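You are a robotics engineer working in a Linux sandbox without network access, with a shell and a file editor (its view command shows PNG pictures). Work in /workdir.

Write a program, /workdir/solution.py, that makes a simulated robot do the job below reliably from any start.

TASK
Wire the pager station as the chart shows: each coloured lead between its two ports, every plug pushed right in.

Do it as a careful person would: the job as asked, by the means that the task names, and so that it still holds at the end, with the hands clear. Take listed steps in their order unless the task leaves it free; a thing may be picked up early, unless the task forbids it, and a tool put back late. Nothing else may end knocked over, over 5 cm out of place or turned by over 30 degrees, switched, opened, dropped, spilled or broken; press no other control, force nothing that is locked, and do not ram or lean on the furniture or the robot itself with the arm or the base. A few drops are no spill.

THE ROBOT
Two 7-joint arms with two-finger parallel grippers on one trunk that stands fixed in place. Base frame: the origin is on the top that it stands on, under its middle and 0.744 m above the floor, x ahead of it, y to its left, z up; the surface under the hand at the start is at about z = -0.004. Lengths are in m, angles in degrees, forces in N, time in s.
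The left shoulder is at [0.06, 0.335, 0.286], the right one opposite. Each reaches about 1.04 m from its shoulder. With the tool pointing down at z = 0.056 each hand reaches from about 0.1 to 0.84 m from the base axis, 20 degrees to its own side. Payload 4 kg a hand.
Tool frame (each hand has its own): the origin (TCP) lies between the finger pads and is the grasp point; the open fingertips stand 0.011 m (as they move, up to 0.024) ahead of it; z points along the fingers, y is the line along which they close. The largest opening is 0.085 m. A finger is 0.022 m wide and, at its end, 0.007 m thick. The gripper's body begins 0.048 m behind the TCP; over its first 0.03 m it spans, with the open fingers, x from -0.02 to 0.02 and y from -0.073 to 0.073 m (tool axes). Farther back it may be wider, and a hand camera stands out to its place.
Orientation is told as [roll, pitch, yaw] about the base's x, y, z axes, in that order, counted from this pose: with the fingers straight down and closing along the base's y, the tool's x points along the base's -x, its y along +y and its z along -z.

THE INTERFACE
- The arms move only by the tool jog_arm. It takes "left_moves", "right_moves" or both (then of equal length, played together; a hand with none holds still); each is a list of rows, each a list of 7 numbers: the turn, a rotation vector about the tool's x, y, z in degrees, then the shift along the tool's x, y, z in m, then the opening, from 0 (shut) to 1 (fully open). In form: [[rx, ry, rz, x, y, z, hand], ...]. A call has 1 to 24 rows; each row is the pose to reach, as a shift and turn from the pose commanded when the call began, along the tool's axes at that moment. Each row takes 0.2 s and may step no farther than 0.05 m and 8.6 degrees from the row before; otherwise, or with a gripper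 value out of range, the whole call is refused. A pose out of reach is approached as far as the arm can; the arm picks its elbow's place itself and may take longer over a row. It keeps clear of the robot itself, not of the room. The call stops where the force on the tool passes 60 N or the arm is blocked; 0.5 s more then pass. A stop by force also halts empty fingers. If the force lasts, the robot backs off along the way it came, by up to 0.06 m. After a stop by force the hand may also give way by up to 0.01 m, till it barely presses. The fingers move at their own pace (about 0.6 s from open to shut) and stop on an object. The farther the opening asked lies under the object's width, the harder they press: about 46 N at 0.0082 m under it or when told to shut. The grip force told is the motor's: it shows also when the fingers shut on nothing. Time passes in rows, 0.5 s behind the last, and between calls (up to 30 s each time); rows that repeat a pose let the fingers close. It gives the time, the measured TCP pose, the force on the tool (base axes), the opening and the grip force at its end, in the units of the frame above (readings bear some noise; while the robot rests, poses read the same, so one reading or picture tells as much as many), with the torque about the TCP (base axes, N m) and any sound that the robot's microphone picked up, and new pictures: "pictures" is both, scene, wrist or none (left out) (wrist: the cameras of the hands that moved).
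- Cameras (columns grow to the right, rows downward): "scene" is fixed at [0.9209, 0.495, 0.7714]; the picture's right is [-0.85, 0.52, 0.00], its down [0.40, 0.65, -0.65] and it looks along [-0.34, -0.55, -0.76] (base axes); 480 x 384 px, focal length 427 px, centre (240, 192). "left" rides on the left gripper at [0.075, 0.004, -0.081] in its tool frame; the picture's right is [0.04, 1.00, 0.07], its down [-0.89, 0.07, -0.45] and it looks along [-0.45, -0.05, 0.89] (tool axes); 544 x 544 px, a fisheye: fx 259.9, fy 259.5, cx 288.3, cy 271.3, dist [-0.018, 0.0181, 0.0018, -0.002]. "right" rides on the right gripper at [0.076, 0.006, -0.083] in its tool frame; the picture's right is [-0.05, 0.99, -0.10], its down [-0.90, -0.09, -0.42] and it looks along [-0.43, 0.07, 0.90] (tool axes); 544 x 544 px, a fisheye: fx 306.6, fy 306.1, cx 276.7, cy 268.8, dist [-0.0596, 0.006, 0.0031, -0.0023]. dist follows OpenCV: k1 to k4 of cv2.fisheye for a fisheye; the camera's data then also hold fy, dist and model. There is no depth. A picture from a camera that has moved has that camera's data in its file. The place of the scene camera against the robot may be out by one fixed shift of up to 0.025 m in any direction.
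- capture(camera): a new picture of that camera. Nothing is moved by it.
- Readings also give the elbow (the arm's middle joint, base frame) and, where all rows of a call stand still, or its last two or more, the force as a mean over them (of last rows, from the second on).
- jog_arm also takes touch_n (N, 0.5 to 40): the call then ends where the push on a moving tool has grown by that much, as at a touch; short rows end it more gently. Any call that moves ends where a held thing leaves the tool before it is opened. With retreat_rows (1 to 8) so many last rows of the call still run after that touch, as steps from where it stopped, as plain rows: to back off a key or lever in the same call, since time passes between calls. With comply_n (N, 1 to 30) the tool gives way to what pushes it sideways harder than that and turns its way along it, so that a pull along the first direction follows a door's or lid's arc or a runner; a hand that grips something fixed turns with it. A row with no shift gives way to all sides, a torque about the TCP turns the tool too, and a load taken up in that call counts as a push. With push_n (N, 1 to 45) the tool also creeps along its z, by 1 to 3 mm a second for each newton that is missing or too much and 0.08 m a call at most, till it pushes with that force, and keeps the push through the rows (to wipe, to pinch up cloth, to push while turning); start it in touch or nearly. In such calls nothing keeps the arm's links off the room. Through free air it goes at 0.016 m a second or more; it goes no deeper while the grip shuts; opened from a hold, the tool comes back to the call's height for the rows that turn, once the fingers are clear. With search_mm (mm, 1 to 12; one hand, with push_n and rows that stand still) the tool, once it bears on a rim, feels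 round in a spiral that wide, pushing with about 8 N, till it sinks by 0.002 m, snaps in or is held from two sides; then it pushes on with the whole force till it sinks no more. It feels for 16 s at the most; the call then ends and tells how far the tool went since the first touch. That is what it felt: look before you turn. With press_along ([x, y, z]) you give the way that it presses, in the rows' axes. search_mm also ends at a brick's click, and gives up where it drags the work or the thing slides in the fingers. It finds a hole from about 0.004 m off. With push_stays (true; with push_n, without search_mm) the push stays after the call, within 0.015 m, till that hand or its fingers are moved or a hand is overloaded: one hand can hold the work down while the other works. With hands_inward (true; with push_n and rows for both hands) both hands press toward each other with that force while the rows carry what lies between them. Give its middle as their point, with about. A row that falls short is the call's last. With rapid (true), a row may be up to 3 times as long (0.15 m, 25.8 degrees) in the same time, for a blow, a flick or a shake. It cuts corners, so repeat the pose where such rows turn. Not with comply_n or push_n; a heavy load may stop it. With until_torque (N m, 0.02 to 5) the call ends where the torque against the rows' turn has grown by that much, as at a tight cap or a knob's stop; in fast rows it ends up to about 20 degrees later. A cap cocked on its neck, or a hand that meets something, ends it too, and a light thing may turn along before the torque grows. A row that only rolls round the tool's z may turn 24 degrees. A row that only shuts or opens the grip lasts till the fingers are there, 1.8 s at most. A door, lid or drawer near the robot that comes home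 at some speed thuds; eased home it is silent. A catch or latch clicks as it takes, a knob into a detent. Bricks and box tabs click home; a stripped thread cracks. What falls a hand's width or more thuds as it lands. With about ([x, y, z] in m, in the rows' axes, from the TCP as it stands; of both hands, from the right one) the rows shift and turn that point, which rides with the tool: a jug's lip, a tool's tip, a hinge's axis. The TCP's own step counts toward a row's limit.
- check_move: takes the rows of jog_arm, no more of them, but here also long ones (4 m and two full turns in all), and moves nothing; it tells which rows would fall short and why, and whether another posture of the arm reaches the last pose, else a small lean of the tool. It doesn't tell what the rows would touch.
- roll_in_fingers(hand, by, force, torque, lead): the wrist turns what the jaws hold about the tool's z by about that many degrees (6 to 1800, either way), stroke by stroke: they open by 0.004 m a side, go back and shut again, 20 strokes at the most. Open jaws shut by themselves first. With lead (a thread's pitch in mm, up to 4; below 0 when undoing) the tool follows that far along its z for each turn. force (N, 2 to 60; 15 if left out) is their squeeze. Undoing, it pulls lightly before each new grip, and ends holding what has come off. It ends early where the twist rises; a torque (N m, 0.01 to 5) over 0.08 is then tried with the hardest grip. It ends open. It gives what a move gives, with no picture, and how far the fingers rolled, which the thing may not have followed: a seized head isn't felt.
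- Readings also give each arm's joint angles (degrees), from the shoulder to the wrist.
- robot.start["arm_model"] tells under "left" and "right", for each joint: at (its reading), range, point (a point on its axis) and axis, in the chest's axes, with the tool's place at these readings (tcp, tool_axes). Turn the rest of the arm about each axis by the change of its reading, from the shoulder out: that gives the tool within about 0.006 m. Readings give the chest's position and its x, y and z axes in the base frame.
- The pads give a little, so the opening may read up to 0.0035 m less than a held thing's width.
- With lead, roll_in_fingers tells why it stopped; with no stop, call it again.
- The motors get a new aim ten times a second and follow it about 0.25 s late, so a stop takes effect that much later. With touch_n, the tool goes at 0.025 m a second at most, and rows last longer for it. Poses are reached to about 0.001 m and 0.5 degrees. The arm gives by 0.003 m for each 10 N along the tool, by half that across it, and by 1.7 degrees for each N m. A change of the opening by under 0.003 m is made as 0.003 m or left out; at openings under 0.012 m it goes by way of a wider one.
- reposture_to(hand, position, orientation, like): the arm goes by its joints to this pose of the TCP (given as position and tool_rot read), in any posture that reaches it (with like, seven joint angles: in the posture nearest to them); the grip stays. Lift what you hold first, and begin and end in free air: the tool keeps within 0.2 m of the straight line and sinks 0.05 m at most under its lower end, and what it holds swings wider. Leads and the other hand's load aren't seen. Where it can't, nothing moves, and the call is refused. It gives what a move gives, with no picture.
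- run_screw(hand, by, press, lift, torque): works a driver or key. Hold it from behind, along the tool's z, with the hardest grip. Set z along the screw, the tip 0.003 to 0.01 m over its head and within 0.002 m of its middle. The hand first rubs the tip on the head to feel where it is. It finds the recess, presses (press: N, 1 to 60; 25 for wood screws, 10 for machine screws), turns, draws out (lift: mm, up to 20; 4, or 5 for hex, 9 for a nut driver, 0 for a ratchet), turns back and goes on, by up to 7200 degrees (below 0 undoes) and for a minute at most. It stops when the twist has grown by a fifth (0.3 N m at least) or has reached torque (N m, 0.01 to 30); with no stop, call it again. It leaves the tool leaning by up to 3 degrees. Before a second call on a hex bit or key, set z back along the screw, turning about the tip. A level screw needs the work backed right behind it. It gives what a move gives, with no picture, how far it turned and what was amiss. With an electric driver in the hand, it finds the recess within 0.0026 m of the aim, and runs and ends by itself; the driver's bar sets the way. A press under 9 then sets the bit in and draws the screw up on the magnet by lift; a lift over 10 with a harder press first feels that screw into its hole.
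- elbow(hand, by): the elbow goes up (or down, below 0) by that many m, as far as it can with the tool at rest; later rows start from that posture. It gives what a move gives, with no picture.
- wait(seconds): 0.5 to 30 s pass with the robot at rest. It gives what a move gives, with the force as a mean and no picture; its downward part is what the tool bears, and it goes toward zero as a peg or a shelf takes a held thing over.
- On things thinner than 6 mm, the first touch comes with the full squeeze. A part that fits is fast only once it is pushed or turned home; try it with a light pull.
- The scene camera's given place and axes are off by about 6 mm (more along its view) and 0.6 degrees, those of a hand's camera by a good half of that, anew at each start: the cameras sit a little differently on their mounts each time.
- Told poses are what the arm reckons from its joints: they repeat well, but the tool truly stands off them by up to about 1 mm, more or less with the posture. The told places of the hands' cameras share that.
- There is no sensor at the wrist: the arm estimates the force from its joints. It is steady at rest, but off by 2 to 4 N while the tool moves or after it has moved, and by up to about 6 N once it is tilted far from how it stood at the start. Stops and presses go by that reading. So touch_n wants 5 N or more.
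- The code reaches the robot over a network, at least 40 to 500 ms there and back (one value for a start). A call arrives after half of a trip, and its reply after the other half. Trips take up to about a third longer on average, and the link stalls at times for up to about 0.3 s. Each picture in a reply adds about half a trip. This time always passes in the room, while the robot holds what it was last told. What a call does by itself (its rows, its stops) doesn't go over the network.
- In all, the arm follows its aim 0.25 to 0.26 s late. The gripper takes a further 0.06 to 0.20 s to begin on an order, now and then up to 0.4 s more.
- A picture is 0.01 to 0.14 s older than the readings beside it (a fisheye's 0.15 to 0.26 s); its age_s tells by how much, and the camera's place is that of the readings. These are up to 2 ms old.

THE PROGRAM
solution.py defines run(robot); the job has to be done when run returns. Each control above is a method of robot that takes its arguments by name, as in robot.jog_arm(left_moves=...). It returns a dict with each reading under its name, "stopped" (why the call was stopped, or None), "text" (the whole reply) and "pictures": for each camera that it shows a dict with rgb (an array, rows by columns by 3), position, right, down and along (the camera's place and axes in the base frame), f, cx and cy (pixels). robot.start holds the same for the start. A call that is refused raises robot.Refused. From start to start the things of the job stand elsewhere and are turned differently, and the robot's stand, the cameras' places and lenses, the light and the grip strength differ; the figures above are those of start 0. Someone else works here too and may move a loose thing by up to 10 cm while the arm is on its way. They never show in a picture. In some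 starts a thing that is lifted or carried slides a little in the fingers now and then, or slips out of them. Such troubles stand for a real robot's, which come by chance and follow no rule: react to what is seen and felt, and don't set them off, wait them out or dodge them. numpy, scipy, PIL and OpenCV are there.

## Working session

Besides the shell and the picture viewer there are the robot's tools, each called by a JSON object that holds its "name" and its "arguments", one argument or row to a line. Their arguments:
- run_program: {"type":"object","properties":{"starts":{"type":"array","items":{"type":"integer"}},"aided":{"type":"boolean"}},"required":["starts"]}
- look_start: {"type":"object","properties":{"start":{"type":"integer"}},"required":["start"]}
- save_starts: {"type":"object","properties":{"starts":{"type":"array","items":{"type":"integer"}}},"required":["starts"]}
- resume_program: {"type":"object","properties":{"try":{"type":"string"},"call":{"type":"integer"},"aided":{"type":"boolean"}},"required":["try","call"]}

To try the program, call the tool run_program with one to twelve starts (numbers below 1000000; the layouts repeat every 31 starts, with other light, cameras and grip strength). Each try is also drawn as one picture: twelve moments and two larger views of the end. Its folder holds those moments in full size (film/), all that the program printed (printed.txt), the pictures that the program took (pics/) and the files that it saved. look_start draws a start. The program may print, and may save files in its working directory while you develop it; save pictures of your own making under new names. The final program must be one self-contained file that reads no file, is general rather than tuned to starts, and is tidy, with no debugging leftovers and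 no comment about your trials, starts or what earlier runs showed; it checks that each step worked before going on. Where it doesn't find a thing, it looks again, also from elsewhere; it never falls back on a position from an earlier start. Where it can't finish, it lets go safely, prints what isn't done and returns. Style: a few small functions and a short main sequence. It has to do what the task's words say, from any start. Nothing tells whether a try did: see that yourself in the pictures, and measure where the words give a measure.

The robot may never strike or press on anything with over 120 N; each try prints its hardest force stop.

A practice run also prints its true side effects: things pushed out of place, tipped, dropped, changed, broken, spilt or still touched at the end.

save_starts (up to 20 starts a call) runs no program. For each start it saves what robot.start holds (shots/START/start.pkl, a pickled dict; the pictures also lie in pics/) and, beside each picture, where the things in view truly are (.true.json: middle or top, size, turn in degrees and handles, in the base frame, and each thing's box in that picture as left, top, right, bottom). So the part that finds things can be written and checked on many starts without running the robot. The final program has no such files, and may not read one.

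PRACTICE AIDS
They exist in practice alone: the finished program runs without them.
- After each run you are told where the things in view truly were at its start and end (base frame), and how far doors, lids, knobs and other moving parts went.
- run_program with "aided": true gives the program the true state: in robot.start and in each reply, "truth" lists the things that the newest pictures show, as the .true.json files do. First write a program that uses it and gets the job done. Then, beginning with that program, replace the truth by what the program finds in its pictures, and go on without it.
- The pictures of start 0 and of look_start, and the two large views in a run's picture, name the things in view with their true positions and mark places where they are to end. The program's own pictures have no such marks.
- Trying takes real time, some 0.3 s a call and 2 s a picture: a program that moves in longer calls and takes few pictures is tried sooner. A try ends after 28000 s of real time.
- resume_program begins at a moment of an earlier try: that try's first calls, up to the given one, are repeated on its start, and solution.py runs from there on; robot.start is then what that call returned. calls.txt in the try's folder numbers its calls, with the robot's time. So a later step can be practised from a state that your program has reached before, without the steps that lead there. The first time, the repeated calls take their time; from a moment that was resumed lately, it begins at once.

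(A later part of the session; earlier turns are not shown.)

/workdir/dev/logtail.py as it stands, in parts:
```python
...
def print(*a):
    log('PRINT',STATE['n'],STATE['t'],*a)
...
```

{"name": "run_program", "arguments": {
  "starts": [186,1204,2377,5812,9035,14461,27790,40318,66523,123457,480011,905372]
}}

```text
start 186: the program ran to its end; ended at 946 s after 397 calls; force stops 0; side effects: none; picture: runs/035_start186/film.png
truly, at the start (base frame, m): blue station lead middle [0.585, -0.25, -0.001]; blue station plug middle [0.698, -0.215, 0.001], turned 95.0 degrees; blue station plug middle [0.701, -0.256, 0.001], turned 95.0 degrees; green station lead middle [0.622, -0.086, 0.01]; green station plug middle [0.702, -0.087, 0.001], turned 67.0 degrees; green station plug middle [0.687, -0.122, 0.001], turned -112.0 degrees; red station lead middle [0.583, -0.339, -0.001]; red station plug middle [0.693, -0.304, 0.001], turned 96.0 degrees; red station plug middle [0.697, -0.345, 0.001], turned 96.0 degrees; yellow station lead middle [0.479, 0.211, -0.001]; yellow station plug middle [0.592, 0.239, 0.001], turned -87.0 degrees; yellow station plug middle [0.594, 0.199, 0.001], turned -87.0 degrees; purple station lead middle [0.507, 0.272, 0.0]; purple station plug middle [0.599, 0.342, 0.001], turned 118.0 degrees; purple station plug middle [0.618, 0.307, 0.001], turned 118.0 degrees; pager station middle [0.386, -0.001, 0.058], turned 94.0 degrees
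truly, at the end (base frame, m): blue station lead middle [0.497, -0.208, 0.02]; blue station plug middle [0.462, -0.133, 0.03], turned 94.0 degrees; blue station plug middle [0.471, -0.296, 0.03], turned -87.0 degrees; green station lead middle [0.529, -0.126, 0.026]; green station plug middle [0.467, -0.205, 0.03], turned 94.0 degrees; green station plug middle [0.459, -0.081, 0.03], turned 94.0 degrees; red station lead middle [0.527, -0.05, 0.024]; red station plug middle [0.458, -0.028, 0.03], turned -84.0 degrees; red station plug middle [0.455, 0.041, 0.03], turned -85.0 degrees; yellow station lead middle [0.56, 0.145, 0.018]; yellow station plug middle [0.451, 0.095, 0.03], turned 92.0 degrees; yellow station plug middle [0.448, 0.163, 0.03], turned 92.0 degrees; purple station lead middle [0.548, 0.288, 0.026]; purple station plug middle [0.445, 0.217, 0.03], turned 93.0 degrees; purple station plug middle [0.44, 0.302, 0.03], turned 93.0 degrees; pager station middle [0.385, -0.001, 0.058], turned 93.0 degrees
All leads are plugged in.

start 1204: the program ran to its end; ended at 1103 s after 447 calls; force stops 0; side effects: none; picture: runs/035_start1204/film.png
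truly, at the start (base frame, m): blue station lead middle [0.454, -0.277, -0.002]; blue station plug middle [0.569, -0.282, 0.001], turned -112.0 degrees; blue station plug middle [0.563, -0.32, 0.001], turned -100.0 degrees; green station lead middle [0.568, -0.238, 0.0]; green station plug middle [0.674, -0.287, 0.001], turned 53.0 degrees; green station plug middle [0.649, -0.321, 0.001], turned 51.0 degrees; red station lead middle [0.56, -0.372, -0.001]; red station plug middle [0.675, -0.366, 0.001], turned 80.0 degrees; red station plug middle [0.668, -0.407, 0.001], turned 80.0 degrees; yellow station lead middle [0.63, 0.029, -0.001]; yellow station plug middle [0.735, 0.073, 0.001], turned -75.0 degrees; yellow station plug middle [0.745, 0.035, 0.001], turned -75.0 degrees; purple station lead middle [0.66, 0.211, -0.001]; purple station plug middle [0.774, 0.225, 0.001], turned 84.0 degrees; purple station plug middle [0.77, 0.184, 0.001], turned 84.0 degrees; pager station middle [0.434, -0.053, 0.055], turned 83.0 degrees
truly, at the end (base frame, m): blue station lead middle [0.58, -0.28, 0.009]; blue station plug middle [0.466, -0.345, 0.029], turned 87.0 degrees; blue station plug middle [0.482, -0.19, 0.029], turned 91.0 degrees; green station lead middle [0.574, -0.193, 0.012]; green station plug middle [0.488, -0.139, 0.029], turned -98.0 degrees; green station plug middle [0.475, -0.258, 0.029], turned -96.0 degrees; red station lead middle [0.596, -0.093, 0.006]; red station plug middle [0.495, -0.089, 0.029], turned -96.0 degrees; red station plug middle [0.503, -0.023, 0.029], turned 86.0 degrees; yellow station lead middle [0.589, 0.002, 0.025]; yellow station plug middle [0.515, 0.093, 0.028], turned -98.0 degrees; yellow station plug middle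 [0.508, 0.029, 0.029], turned -95.0 degrees; purple station lead middle [0.577, 0.117, 0.025]; purple station plug middle [0.529, 0.227, 0.028], turned -97.0 degrees; purple station plug middle [0.521, 0.145, 0.029], turned -97.0 degrees; pager station middle [0.43, -0.052, 0.055], turned 84.0 degrees
All leads are plugged in.

start 2377: the program ran to its end; ended at 956 s after 370 calls; force stops 0; side effects: none; picture: runs/035_start2377/film.png
truly, at the start (base frame, m): blue station lead middle [0.603, -0.269, 0.027]; blue station plug middle [0.682, -0.267, 0.003], turned -96.0 degrees; blue station plug middle [0.679, -0.308, 0.003], turned -102.0 degrees; green station lead middle [0.551, -0.128, 0.0]; green station plug middle [0.667, -0.109, 0.003], turned -88.0 degrees; green station plug middle [0.668, -0.149, 0.003], turned -88.0 degrees; red station lead middle [0.547, -0.338, 0.001]; red station plug middle [0.663, -0.339, 0.003], turned -100.0 degrees; red station plug middle [0.656, -0.38, 0.003], turned -100.0 degrees; yellow station lead middle [0.552, 0.227, 0.001]; yellow station plug middle [0.656, 0.174, 0.003], turned 52.0 degrees; yellow station plug middle [0.631, 0.142, 0.003], turned 52.0 degrees; purple station lead middle [0.624, 0.285, 0.0]; purple station plug middle [0.74, 0.272, 0.003], turned 71.0 degrees; purple station plug middle [0.727, 0.233, 0.003], turned 71.0 degrees; pager station middle [0.408, -0.035, 0.061], turned 84.0 degrees
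truly, at the end (base frame, m): blue station lead middle [0.555, -0.268, 0.013]; blue station plug middle [0.463, -0.183, 0.033], turned -97.0 degrees; blue station plug middle [0.445, -0.35, 0.033], turned -97.0 degrees; green station lead middle [0.572, -0.19, 0.019]; green station plug middle [0.455, -0.257, 0.033], turned -95.0 degrees; green station plug middle [0.469, -0.129, 0.033], turned 84.0 degrees; red station lead middle [0.579, -0.072, 0.008]; red station plug middle [0.477, -0.075, 0.032], turned 87.0 degrees; red station plug middle [0.485, -0.004, 0.033], turned -96.0 degrees; yellow station lead middle [0.593, 0.113, 0.013]; yellow station plug middle [0.491, 0.051, 0.033], turned 83.0 degrees; yellow station plug middle [0.498, 0.121, 0.033], turned -97.0 degrees; purple station lead middle [0.529, 0.221, 0.009]; purple station plug middle [0.504, 0.176, 0.033], turned 83.0 degrees; purple station plug middle [0.514, 0.264, 0.033], turned -95.0 degrees; pager station middle [0.407, -0.035, 0.061], turned 84.0 degrees
All leads are plugged in.

start 5812: the program ran to its end; ended at 1079 s after 439 calls; force stops 0; side effects: none; picture: runs/035_start5812/film.png
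truly, at the start (base frame, m): blue station lead middle [0.57, -0.31, 0.0]; blue station plug middle [0.688, -0.306, -0.001], turned 78.0 degrees; blue station plug middle [0.68, -0.345, -0.001], turned 79.0 degrees; green station lead middle [0.619, -0.224, -0.001]; green station plug middle [0.705, -0.219, -0.001], turned 71.0 degrees; green station plug middle [0.692, -0.257, -0.001], turned -109.0 degrees; red station lead middle [0.511, -0.351, -0.003]; red station plug middle [0.623, -0.379, -0.001], turned 64.0 degrees; red station plug middle [0.605, -0.415, -0.001], turned 64.0 degrees; yellow station lead middle [0.647, 0.081, 0.012]; yellow station plug middle [0.745, 0.088, -0.001], turned 73.0 degrees; yellow station plug middle [0.734, 0.05, -0.001], turned -106.0 degrees; purple station lead middle [0.695, 0.274, 0.003]; purple station plug middle [0.805, 0.267, -0.001], turned -106.0 degrees; purple station plug middle [0.795, 0.23, -0.001], turned -109.0 degrees; pager station middle [0.447, -0.041, 0.055], turned 76.0 degrees
truly, at the end (base frame, m): blue station lead middle [0.517, -0.275, 0.013]; blue station plug middle [0.481, -0.189, 0.028], turned -104.0 degrees; blue station plug middle [0.443, -0.346, 0.028], turned 73.0 degrees; green station lead middle [0.506, -0.2, 0.014]; green station plug middle [0.494, -0.138, 0.028], turned 77.0 degrees; green station plug middle [0.464, -0.258, 0.028], turned 78.0 degrees; red station lead middle [0.558, -0.007, 0.009]; red station plug middle [0.525, -0.022, 0.028], turned 74.0 degrees; red station plug middle [0.509, -0.087, 0.028], turned -107.0 degrees; yellow station lead middle [0.625, 0.017, 0.013]; yellow station plug middle [0.555, 0.096, 0.028], turned 75.0 degrees; yellow station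 plug middle [0.538, 0.031, 0.028], turned -103.0 degrees; purple station lead middle [0.678, 0.174, 0.015]; purple station plug middle [0.568, 0.148, 0.028], turned 77.0 degrees; purple station plug middle [0.588, 0.231, 0.028], turned 77.0 degrees; pager station middle [0.447, -0.041, 0.055], turned 76.0 degrees
Looking again: the yellow plug is not properly between the fingers.
All leads are plugged in.

start 9035: the program ran to its end; ended at 928 s after 384 calls; force stops 0; side effects: none; picture: runs/035_start9035/film.png
truly, at the start (base frame, m): blue station lead middle [0.583, -0.161, 0.002]; blue station plug middle [0.696, -0.128, 0.004], turned 124.0 degrees; blue station plug middle [0.7, -0.169, 0.004], turned 99.0 degrees; green station lead middle [0.665, -0.148, 0.001]; green station plug middle [0.757, -0.072, 0.003], turned -61.0 degrees; green station plug middle [0.776, -0.107, 0.003], turned -61.0 degrees; red station lead middle [0.62, -0.29, 0.002]; red station plug middle [0.731, -0.255, 0.003], turned 97.0 degrees; red station plug middle [0.735, -0.295, 0.003], turned 97.0 degrees; yellow station lead middle [0.562, 0.149, 0.001]; yellow station plug middle [0.646, 0.229, 0.004], turned -56.0 degrees; yellow station plug middle [0.668, 0.197, 0.003], turned -55.0 degrees; purple station lead middle [0.618, 0.283, 0.001]; purple station plug middle [0.711, 0.354, 0.004], turned 115.0 degrees; purple station plug middle [0.728, 0.317, 0.003], turned 115.0 degrees; pager station middle [0.453, -0.008, 0.061], turned 98.0 degrees
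truly, at the end (base frame, m): blue station lead middle [0.638, -0.211, 0.015]; blue station plug middle [0.542, -0.136, 0.033], turned -83.0 degrees; blue station plug middle [0.567, -0.301, 0.033], turned -82.0 degrees; green station lead middle [0.584, -0.191, 0.02]; green station plug middle [0.534, -0.082, 0.033], turned -82.0 degrees; green station plug middle [0.553, -0.209, 0.033], turned -81.0 degrees; red station lead middle [0.632, 0.025, 0.013]; red station plug middle [0.528, -0.028, 0.033], turned -82.0 degrees; red station plug middle [0.517, 0.042, 0.033], turned -83.0 degrees; yellow station lead middle [0.605, 0.131, 0.014]; yellow station plug middle [0.499, 0.166, 0.033], turned -79.0 degrees; yellow station plug middle [0.509, 0.097, 0.033], turned 102.0 degrees; purple station lead middle [0.537, 0.21, 0.018]; purple station plug middle [0.478, 0.307, 0.033], turned -85.0 degrees; purple station plug middle [0.491, 0.221, 0.033], turned 98.0 degrees; pager station middle [0.451, -0.008, 0.061], turned 99.0 degrees
All leads are plugged in.

start 14461: the program ran to its end; ended at 1036 s after 417 calls; force stops 0; side effects: none; picture: runs/035_start14461/film.png
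truly, at the start (base frame, m): blue station lead middle [0.57, -0.31, 0.0]; blue station plug middle [0.688, -0.306, -0.001], turned 78.0 degrees; blue station plug middle [0.68, -0.345, -0.001], turned 79.0 degrees; green station lead middle [0.619, -0.224, -0.001]; green station plug middle [0.705, -0.219, -0.001], turned 71.0 degrees; green station plug middle [0.692, -0.257, -0.001], turned -109.0 degrees; red station lead middle [0.511, -0.351, -0.003]; red station plug middle [0.623, -0.379, -0.001], turned 64.0 degrees; red station plug middle [0.605, -0.415, -0.001], turned 64.0 degrees; yellow station lead middle [0.647, 0.081, 0.012]; yellow station plug middle [0.745, 0.088, -0.001], turned 73.0 degrees; yellow station plug middle [0.734, 0.05, -0.001], turned -106.0 degrees; purple station lead middle [0.695, 0.274, 0.003]; purple station plug middle [0.805, 0.267, -0.001], turned -106.0 degrees; purple station plug middle [0.795, 0.23, -0.001], turned -109.0 degrees; pager station middle [0.447, -0.041, 0.055], turned 76.0 degrees
truly, at the end (base frame, m): blue station lead middle [0.523, -0.274, 0.009]; blue station plug middle [0.481, -0.189, 0.028], turned -104.0 degrees; blue station plug middle [0.442, -0.346, 0.028], turned 76.0 degrees; green station lead middle [0.557, -0.225, 0.015]; green station plug middle [0.494, -0.138, 0.028], turned 76.0 degrees; green station plug middle [0.464, -0.258, 0.028], turned 90.0 degrees; red station lead middle [0.611, -0.04, 0.012]; red station plug middle [0.525, -0.021, 0.028], turned -106.0 degrees; red station plug middle [0.509, -0.087, 0.028], turned -104.0 degrees; yellow station lead middle [0.631, 0.023, 0.011]; yellow station plug middle [0.555, 0.096, 0.028], turned 75.0 degrees; yellow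 station plug middle [0.538, 0.031, 0.028], turned -104.0 degrees; purple station lead middle [0.675, 0.16, 0.02]; purple station plug middle [0.568, 0.148, 0.028], turned 76.0 degrees; purple station plug middle [0.588, 0.231, 0.028], turned -105.0 degrees; pager station middle [0.447, -0.041, 0.055], turned 76.0 degrees
Looking again: a cord may be caught with the green plug.
All leads are plugged in.

start 27790: the program ran to its end; ended at 1139 s after 478 calls; force stops 0; side effects: none; picture: runs/035_start27790/film.png
truly, at the start (base frame, m): blue station lead middle [0.583, -0.161, 0.002]; blue station plug middle [0.696, -0.128, 0.004], turned 124.0 degrees; blue station plug middle [0.7, -0.169, 0.004], turned 99.0 degrees; green station lead middle [0.665, -0.148, 0.001]; green station plug middle [0.757, -0.072, 0.003], turned -61.0 degrees; green station plug middle [0.776, -0.107, 0.003], turned -61.0 degrees; red station lead middle [0.62, -0.29, 0.002]; red station plug middle [0.731, -0.255, 0.003], turned 97.0 degrees; red station plug middle [0.735, -0.295, 0.003], turned 97.0 degrees; yellow station lead middle [0.562, 0.149, 0.001]; yellow station plug middle [0.646, 0.229, 0.004], turned -56.0 degrees; yellow station plug middle [0.668, 0.197, 0.003], turned -55.0 degrees; purple station lead middle [0.618, 0.283, 0.001]; purple station plug middle [0.711, 0.354, 0.004], turned 115.0 degrees; purple station plug middle [0.728, 0.317, 0.003], turned 115.0 degrees; wiring chart middle [0.253, -0.053, 0.13], turned 94.0 degrees
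truly, at the end (base frame, m): blue station lead middle [0.597, -0.183, 0.026]; blue station plug middle [0.541, -0.136, 0.033], turned -85.0 degrees; blue station plug middle [0.565, -0.301, 0.033], turned 99.0 degrees; green station lead middle [0.64, -0.155, 0.014]; green station plug middle [0.533, -0.082, 0.033], turned -82.0 degrees; green station plug middle [0.552, -0.209, 0.033], turned -83.0 degrees; red station lead middle [0.629, 0.029, 0.012]; red station plug middle [0.527, -0.028, 0.033], turned -82.0 degrees; red station plug middle [0.516, 0.042, 0.033], turned -83.0 degrees; yellow station lead middle [0.604, 0.129, 0.015]; yellow station plug middle [0.498, 0.166, 0.033], turned -81.0 degrees; yellow station plug middle [0.508, 0.097, 0.033], turned 102.0 degrees; purple station lead middle [0.542, 0.21, 0.02]; purple station plug middle [0.477, 0.307, 0.033], turned -85.0 degrees; purple station plug middle [0.49, 0.221, 0.033], turned 99.0 degrees; pager station middle [0.45, -0.008, 0.061], turned 98.0 degrees
Looking again: the blue lead is still caught.
All leads are plugged in.

start 40318: the program ran to its end; ended at 1010 s after 391 calls; force stops 0; side effects: none; picture: runs/035_start40318/film.png
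truly, at the start (base frame, m): blue station lead middle [0.624, -0.181, 0.0]; blue station plug middle [0.739, -0.148, 0.0], turned 91.0 degrees; blue station plug middle [0.74, -0.19, -0.001], turned 91.0 degrees; green station lead middle [0.536, -0.144, -0.003]; green station plug middle [0.641, -0.089, 0.0], turned 107.0 degrees; green station plug middle [0.653, -0.128, 0.0], turned 107.0 degrees; red station lead middle [0.573, -0.24, -0.003]; red station plug middle [0.689, -0.229, -0.001], turned 83.0 degrees; red station plug middle [0.684, -0.27, 0.0], turned 83.0 degrees; yellow station lead middle [0.561, 0.309, -0.003]; yellow station plug middle [0.67, 0.269, 0.0], turned 61.0 degrees; yellow station plug middle [0.65, 0.234, 0.0], turned 60.0 degrees; purple station lead middle [0.641, 0.399, 0.009]; purple station plug middle [0.753, 0.395, -0.001], turned -95.0 degrees; purple station plug middle [0.749, 0.355, -0.001], turned -95.0 degrees; pager station middle [0.442, 0.094, 0.058], turned 88.0 degrees
truly, at the end (base frame, m): blue station lead middle [0.541, -0.09, 0.017]; blue station plug middle [0.502, -0.048, 0.029], turned 92.0 degrees; blue station plug middle [0.496, -0.215, 0.029], turned -92.0 degrees; green station lead middle [0.611, -0.076, 0.014]; green station plug middle [0.499, -0.122, 0.029], turned -94.0 degrees; green station plug middle [0.504, 0.006, 0.029], turned -90.0 degrees; red station lead middle [0.62, 0.092, 0.009]; red station plug middle [0.508, 0.06, 0.029], turned -93.0 degrees; red station plug middle [0.51, 0.131, 0.029], turned -93.0 degrees; yellow station lead middle [0.609, 0.261, 0.012]; yellow station plug middle [0.512, 0.187, 0.029], turned 92.0 degrees; yellow station plug middle [0.515, 0.256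, 0.029], turned -92.0 degrees; purple station lead middle [0.596, 0.31, 0.013]; purple station plug middle [0.52, 0.398, 0.029], turned 89.0 degrees; purple station plug middle [0.517, 0.312, 0.029], turned -90.0 degrees; pager station middle [0.436, 0.094, 0.057], turned 88.0 degrees
All leads are plugged in.

start 66523: the program ran to its end; ended at 1149 s after 440 calls; force stops 0; side effects: none; picture: runs/035_start66523/film.png
truly, at the start (base frame, m): blue station lead middle [0.507, -0.272, -0.002]; blue station plug middle [0.619, -0.237, 0.002], turned 42.0 degrees; blue station plug middle [0.622, -0.27, 0.0], turned 130.0 degrees; green station lead middle [0.626, -0.047, 0.014]; green station plug middle [0.699, -0.037, -0.002], turned 58.0 degrees; green station plug middle [0.679, -0.071, -0.002], turned -121.0 degrees; red station lead middle [0.589, -0.249, -0.005]; red station plug middle [0.705, -0.256, -0.002], turned 78.0 degrees; red station plug middle [0.696, -0.295, -0.002], turned 77.0 degrees; yellow station lead middle [0.531, 0.302, -0.004]; yellow station plug middle [0.638, 0.257, -0.002], turned -122.0 degrees; yellow station plug middle [0.617, 0.224, -0.002], turned -122.0 degrees; purple station lead middle [0.587, 0.348, 0.003]; purple station plug middle [0.692, 0.386, -0.002], turned 93.0 degrees; purple station plug middle [0.695, 0.348, -0.002], turned -86.0 degrees; pager station middle [0.418, 0.057, 0.055], turned 89.0 degrees
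truly, at the end (base frame, m): blue station lead middle [0.513, -0.149, 0.019]; blue station plug middle [0.486, -0.079, 0.027], turned 90.0 degrees; blue station plug middle [0.485, -0.243, 0.027], turned 90.0 degrees; green station lead middle [0.534, -0.067, 0.014]; green station plug middle [0.485, -0.152, 0.027], turned 88.0 degrees; green station plug middle [0.486, -0.026, 0.027], turned 90.0 degrees; red station lead middle [0.588, 0.082, 0.006]; red station plug middle [0.489, 0.096, 0.027], turned -95.0 degrees; red station plug middle [0.489, 0.027, 0.027], turned -91.0 degrees; yellow station lead middle [0.6, 0.177, 0.01]; yellow station plug middle [0.489, 0.15, 0.027], turned -100.0 degrees; yellow station plug middle [0.489, 0.218, 0.027], turned 89.0 degrees; purple station lead middle [0.592, 0.315, 0.011]; purple station plug middle [0.489, 0.273, 0.027], turned -73.0 degrees; purple station plug middle [0.49, 0.358, 0.027], turned 87.0 degrees; pager station middle [0.417, 0.058, 0.055], turned 90.0 degrees
Looking again: something lies against the purple plug.
All leads are plugged in.

start 123457: the program ran to its end; ended at 1060 s after 407 calls; force stops 0; side effects: none; picture: runs/035_start123457/film.png
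truly, at the start (base frame, m): blue station lead middle [0.57, -0.31, 0.0]; blue station plug middle [0.688, -0.306, -0.001], turned 78.0 degrees; blue station plug middle [0.68, -0.345, -0.001], turned 79.0 degrees; green station lead middle [0.619, -0.224, -0.001]; green station plug middle [0.705, -0.219, -0.001], turned 71.0 degrees; green station plug middle [0.692, -0.257, -0.001], turned -109.0 degrees; red station lead middle [0.511, -0.351, -0.003]; red station plug middle [0.623, -0.379, -0.001], turned 64.0 degrees; red station plug middle [0.605, -0.415, -0.001], turned 64.0 degrees; yellow station lead middle [0.647, 0.081, 0.012]; yellow station plug middle [0.745, 0.088, -0.001], turned 73.0 degrees; yellow station plug middle [0.734, 0.05, -0.001], turned -106.0 degrees; purple station lead middle [0.695, 0.274, 0.003]; purple station plug middle [0.805, 0.267, -0.001], turned -106.0 degrees; purple station plug middle [0.795, 0.23, -0.001], turned -109.0 degrees; pager station middle [0.447, -0.041, 0.055], turned 76.0 degrees
truly, at the end (base frame, m): blue station lead middle [0.503, -0.234, 0.018]; blue station plug middle [0.481, -0.189, 0.028], turned 79.0 degrees; blue station plug middle [0.442, -0.346, 0.028], turned -104.0 degrees; green station lead middle [0.509, -0.197, 0.016]; green station plug middle [0.494, -0.138, 0.028], turned 76.0 degrees; green station plug middle [0.464, -0.258, 0.028], turned 78.0 degrees; red station lead middle [0.534, -0.091, 0.004]; red station plug middle [0.509, -0.087, 0.028], turned -102.0 degrees; red station plug middle [0.525, -0.021, 0.028], turned 76.0 degrees; yellow station lead middle [0.626, 0.017, 0.013]; yellow station plug middle [0.555, 0.096, 0.028], turned 75.0 degrees; yellow station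 plug middle [0.539, 0.031, 0.028], turned -103.0 degrees; purple station lead middle [0.675, 0.16, 0.02]; purple station plug middle [0.568, 0.148, 0.028], turned 77.0 degrees; purple station plug middle [0.588, 0.231, 0.028], turned -106.0 degrees; pager station middle [0.447, -0.041, 0.055], turned 76.0 degrees
All leads are plugged in.

start 480011: the program ran to its end; ended at 954 s after 344 calls; force stops 0; side effects: none; picture: runs/035_start480011/film.png
truly, at the start (base frame, m): blue station lead middle [0.629, -0.283, -0.001]; blue station plug middle [0.738, -0.249, -0.002], turned -84.0 degrees; blue station plug middle [0.74, -0.287, -0.002], turned -89.0 degrees; green station lead middle [0.599, -0.133, -0.004]; green station plug middle [0.717, -0.131, -0.002], turned 79.0 degrees; green station plug middle [0.71, -0.171, -0.002], turned 79.0 degrees; red station lead middle [0.676, -0.355, 0.011]; red station plug middle [0.757, -0.322, -0.002], turned -90.0 degrees; red station plug middle [0.757, -0.361, -0.002], turned -89.0 degrees; yellow station lead middle [0.609, 0.102, -0.003]; yellow station plug middle [0.72, 0.133, -0.002], turned -85.0 degrees; yellow station plug middle [0.724, 0.093, -0.002], turned -85.0 degrees; purple station lead middle [0.596, 0.259, -0.003]; purple station plug middle [0.692, 0.325, -0.002], turned -65.0 degrees; purple station plug middle [0.709, 0.289, -0.002], turned -64.0 degrees; pager station middle [0.427, -0.045, 0.055], turned 93.0 degrees
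truly, at the end (base frame, m): blue station lead middle [0.6, -0.257, 0.018]; blue station plug middle [0.503, -0.18, 0.027], turned -87.0 degrees; blue station plug middle [0.511, -0.345, 0.027], turned 93.0 degrees; green station lead middle [0.613, -0.173, 0.011]; green station plug middle [0.506, -0.252, 0.027], turned -89.0 degrees; green station plug middle [0.501, -0.126, 0.027], turned -88.0 degrees; red station lead middle [0.579, -0.019, 0.028]; red station plug middle [0.501, -0.073, 0.028], turned 91.0 degrees; red station plug middle [0.497, -0.003, 0.027], turned 92.0 degrees; yellow station lead middle [0.561, 0.029, 0.01]; yellow station plug middle [0.492, 0.12, 0.027], turned 93.0 degrees; yellow station plug middle [0.495, 0.051, 0.027], turned -86.0 degrees; purple station lead middle [0.527, 0.163, 0.009]; purple station plug middle [0.486, 0.261, 0.027], turned 94.0 degrees; purple station plug middle [0.49, 0.175, 0.027], turned -85.0 degrees; pager station middle [0.427, -0.045, 0.055], turned 93.0 degrees
All leads are plugged in.

start 905372: the program ran to its end; ended at 923 s after 388 calls; force stops 0; side effects: none; picture: runs/035_start905372/film.png
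truly, at the start (base frame, m): blue station lead middle [0.643, -0.234, 0.0]; blue station plug middle [0.756, -0.197, 0.0], turned 95.0 degrees; blue station plug middle [0.76, -0.236, 0.0], turned 95.0 degrees; green station lead middle [0.526, -0.107, -0.002]; green station plug middle [0.641, -0.133, 0.0], turned 68.0 degrees; green station plug middle [0.626, -0.17, 0.0], turned 68.0 degrees; red station lead middle [0.586, -0.296, -0.002]; red station plug middle [0.702, -0.29, 0.0], turned 81.0 degrees; red station plug middle [0.696, -0.33, 0.0], turned 81.0 degrees; yellow station lead middle [0.524, 0.18, -0.003]; yellow station plug middle [0.639, 0.195, 0.0], turned -92.0 degrees; yellow station plug middle [0.637, 0.157, 0.0], turned -92.0 degrees; purple station lead middle [0.624, 0.281, -0.003]; purple station plug middle [0.738, 0.26, 0.0], turned -108.0 degrees; purple station plug middle [0.725, 0.222, 0.0], turned -110.0 degrees; pager station middle [0.435, -0.036, 0.059], turned 95.0 degrees
truly, at the end (base frame, m): blue station lead middle [0.618, -0.243, 0.014]; blue station plug middle [0.516, -0.169, 0.03], turned -85.0 degrees; blue station plug middle [0.531, -0.336, 0.03], turned -85.0 degrees; green station lead middle [0.613, -0.171, 0.009]; green station plug middle [0.511, -0.115, 0.03], turned 98.0 degrees; green station plug middle [0.522, -0.243, 0.03], turned -85.0 degrees; red station lead middle [0.614, -0.025, 0.02]; red station plug middle [0.508, -0.06, 0.03], turned -82.0 degrees; red station plug middle [0.501, 0.01, 0.03], turned 93.0 degrees; yellow station lead middle [0.518, 0.108, 0.007]; yellow station plug middle [0.496, 0.066, 0.03], turned -84.0 degrees; yellow station plug middle [0.49, 0.135, 0.031],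 turned 93.0 degrees; purple station lead middle [0.535, 0.277, 0.008]; purple station plug middle [0.476, 0.278, 0.03], turned -86.0 degrees; purple station plug middle [0.485, 0.191, 0.03], turned 96.0 degrees; pager station middle [0.432, -0.036, 0.058], turned 95.0 degrees
All leads are plugged in.
```

```bash
cd /workdir && ls runs | tail -15 && ls runs/035_start186 && cmp solution.py runs/035_start186/solution.py && echo same; wc -l solution.py; grep -nE "open\(|imwrite|\.save\(|pickle|truth|start [0-9]" solution.py; for d in runs/035_*; do echo "== $d"; cat $d/printed.txt | tail -6; done
```

```text
032_start124
033_start124
034_start137
035_start1204
035_start123457
035_start14461
035_start186
035_start2377
035_start27790
035_start40318
035_start480011
035_start5812
035_start66523
035_start9035
035_start905372
calls.txt
film
film.png
pics
printed.txt
solution.py
same
1172 solution.py
== runs/035_start1204
All leads are plugged in.
== runs/035_start123457
All leads are plugged in.
== runs/035_start14461
Looking again: a cord may be caught with the green plug.
All leads are plugged in.
== runs/035_start186
All leads are plugged in.
== runs/035_start2377
All leads are plugged in.
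== runs/035_start27790
Looking again: the blue lead is still caught.
All leads are plugged in.
== runs/035_start40318
All leads are plugged in.
== runs/035_start480011
All leads are plugged in.
== runs/035_start5812
Looking again: the yellow plug is not properly between the fingers.
All leads are plugged in.
== runs/035_start66523
Looking again: something lies against the purple plug.
All leads are plugged in.
== runs/035_start9035
All leads are plugged in.
== runs/035_start905372
All leads are plugged in.
```

View /workdir/runs/035_start27790/film.png

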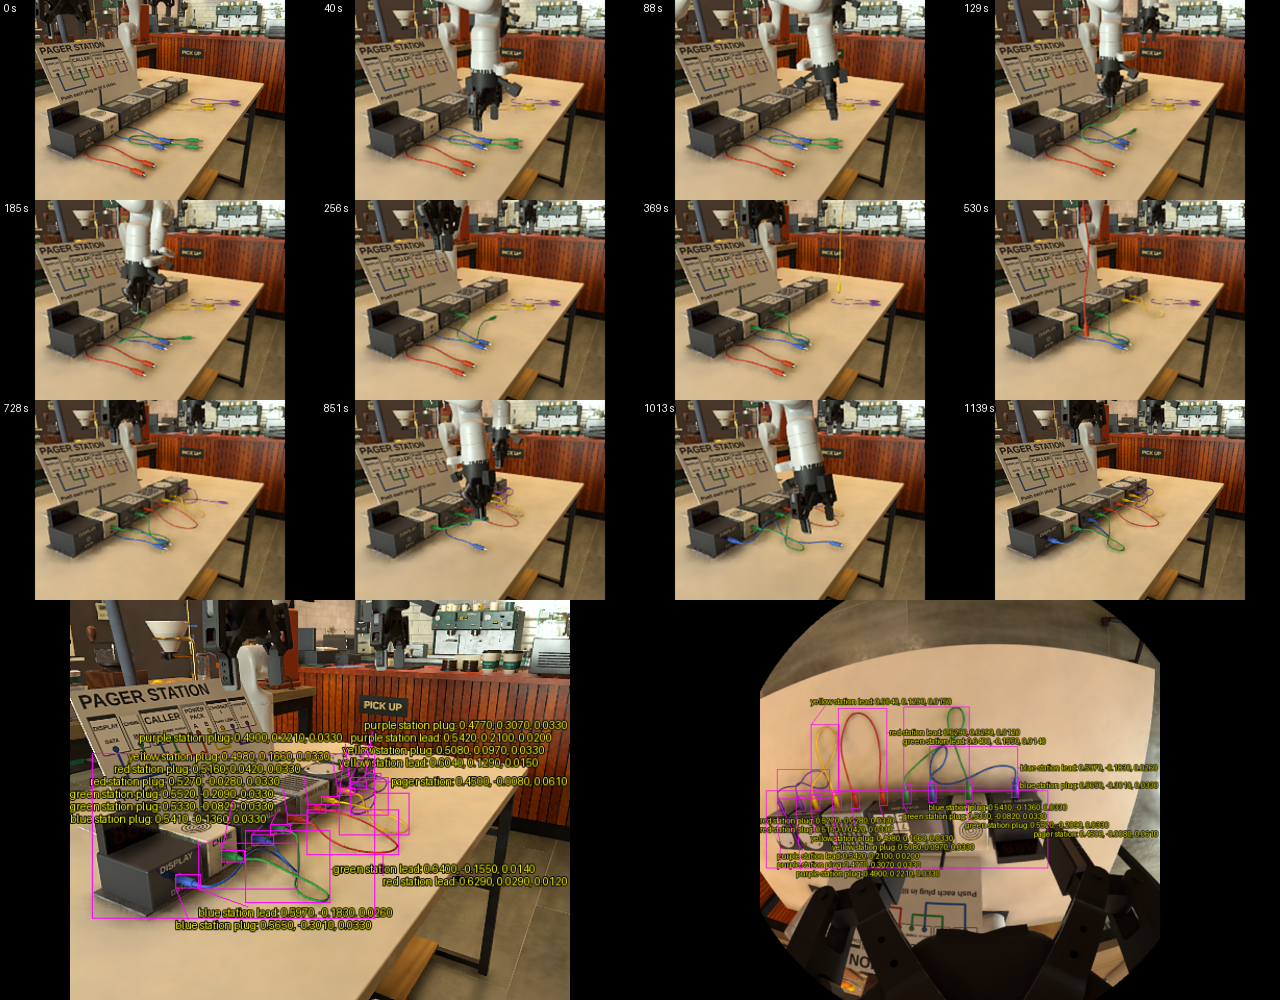

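```bash
cd /workdir && ls runs/035_start186/film && python3 -c "
import glob,os
from PIL import Image, ImageDraw
ds=sorted(glob.glob('runs/035_*'))
for k in range(2):
    M=Image.new('RGB',(3*640,2*512))
    for i,d in enumerate(ds[6*k:6*k+6]):
        fs=sorted(f for f in glob.glob(d+'/film/*'))
        f=fs[11]
        im=Image.open(f).convert('RGB'); print(f,im.size)
        im=im.resize((640,512),Image.LANCZOS)
        ImageDraw.Draw(im).text((5,495),d,fill=(0,255,255))
        M.paste(im,(640*(i%3),512*(i//3)))
    M.save('/tmp/ends%d.png'%k)
"
```

```text
00_0s.png
01_27s.png
02_74s.png
03_116s.png
04_167s.png
05_209s.png
06_300s.png
07_372s.png
08_526s.png
09_653s.png
10_868s.png
11_946s.png
runs/035_start1204/film/11_1103s.png (640, 400)
runs/035_start123457/film/11_1060s.png (640, 400)
runs/035_start14461/film/11_1036s.png (640, 400)
runs/035_start186/film/11_946s.png (640, 400)
runs/035_start2377/film/11_956s.png (640, 400)
runs/035_start27790/film/11_1139s.png (640, 400)
runs/035_start40318/film/11_1010s.png (640, 400)
runs/035_start480011/film/11_954s.png (640, 400)
runs/035_start5812/film/11_1079s.png (640, 400)
runs/035_start66523/film/11_1149s.png (640, 400)
runs/035_start9035/film/11_928s.png (640, 400)
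runs/035_start905372/film/11_923s.png (640, 400)
```

View /tmp/ends0.png

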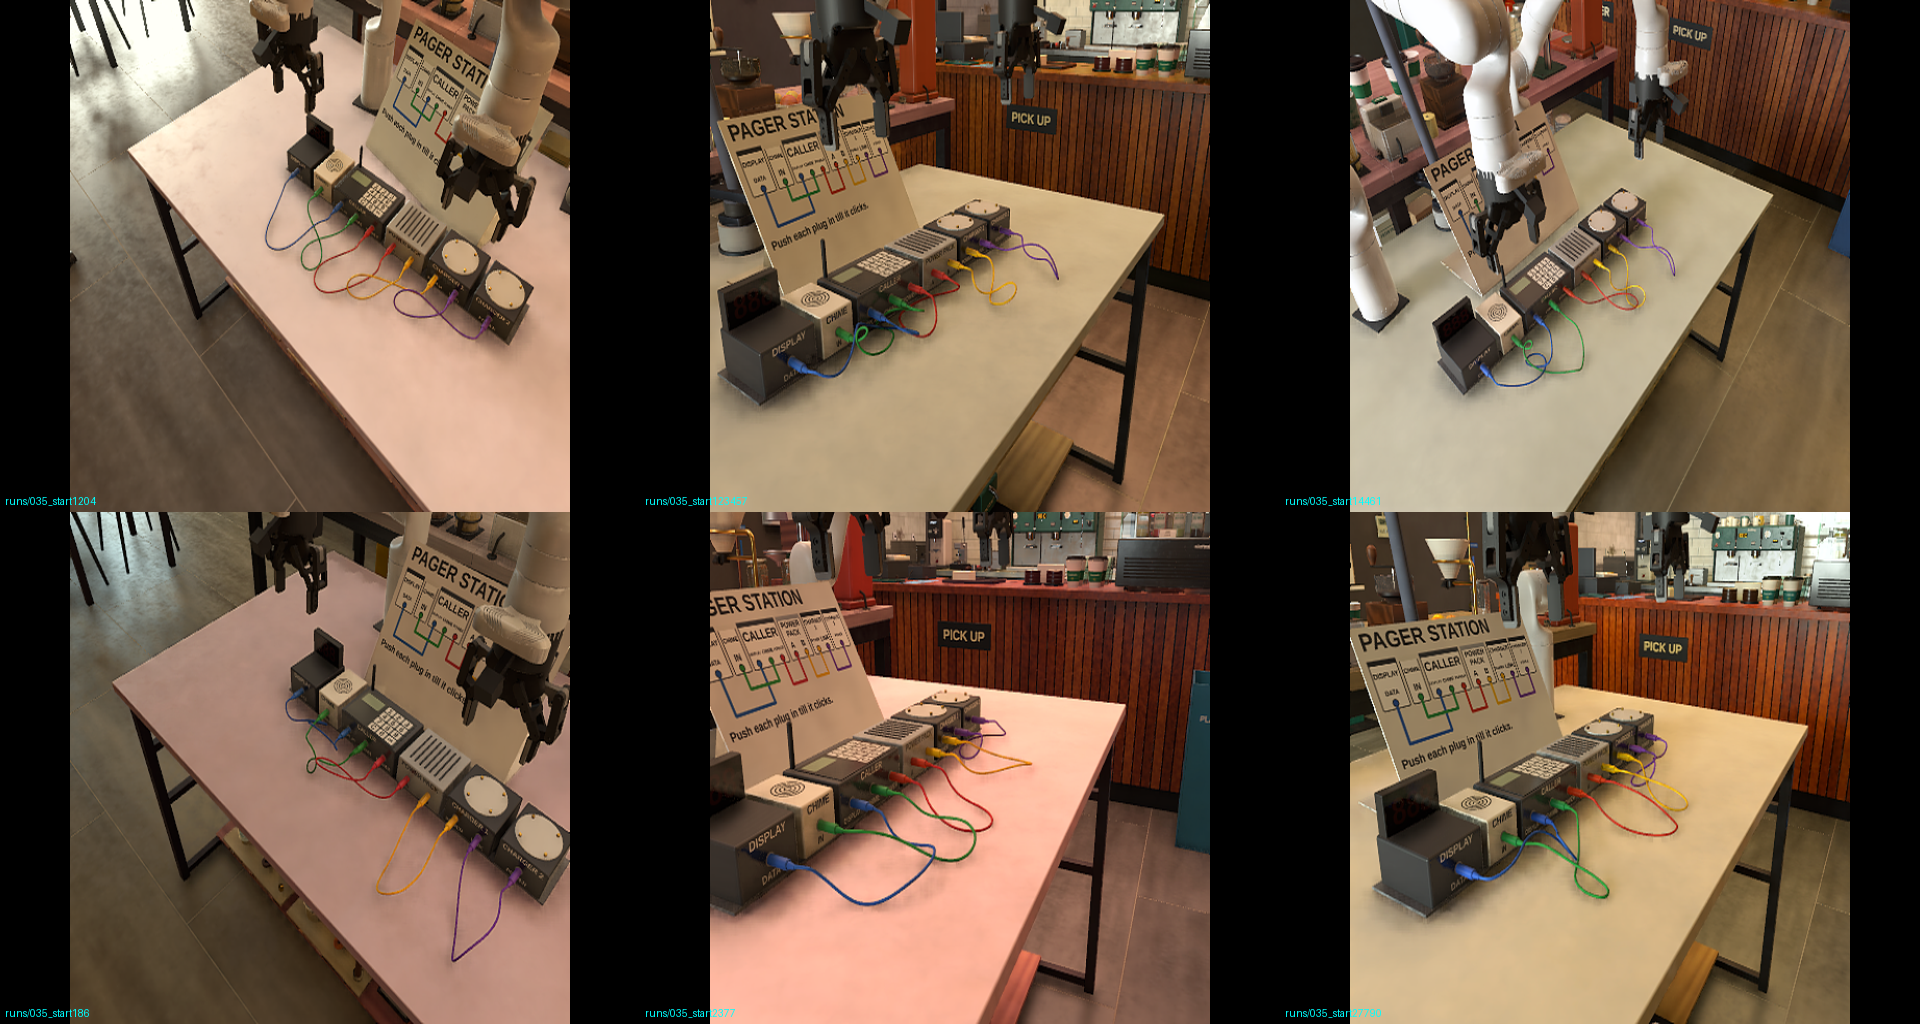

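View /tmp/ends1.png

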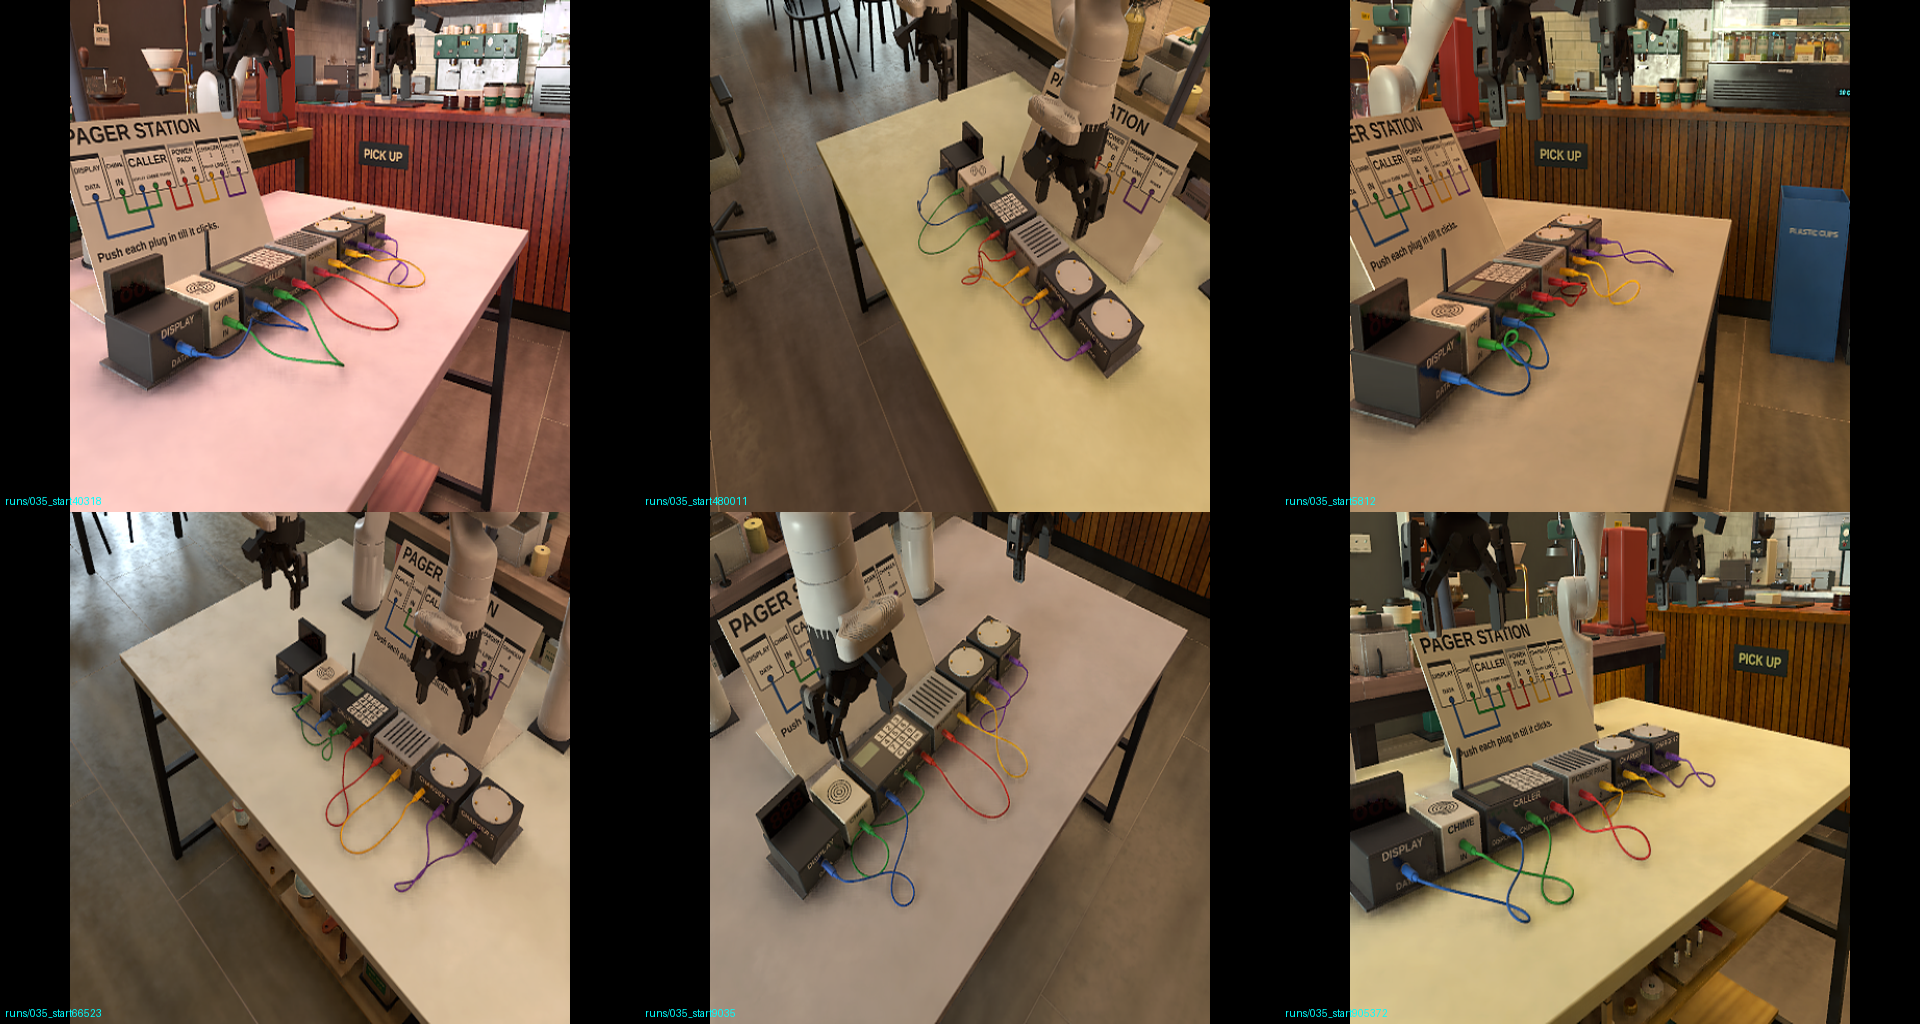

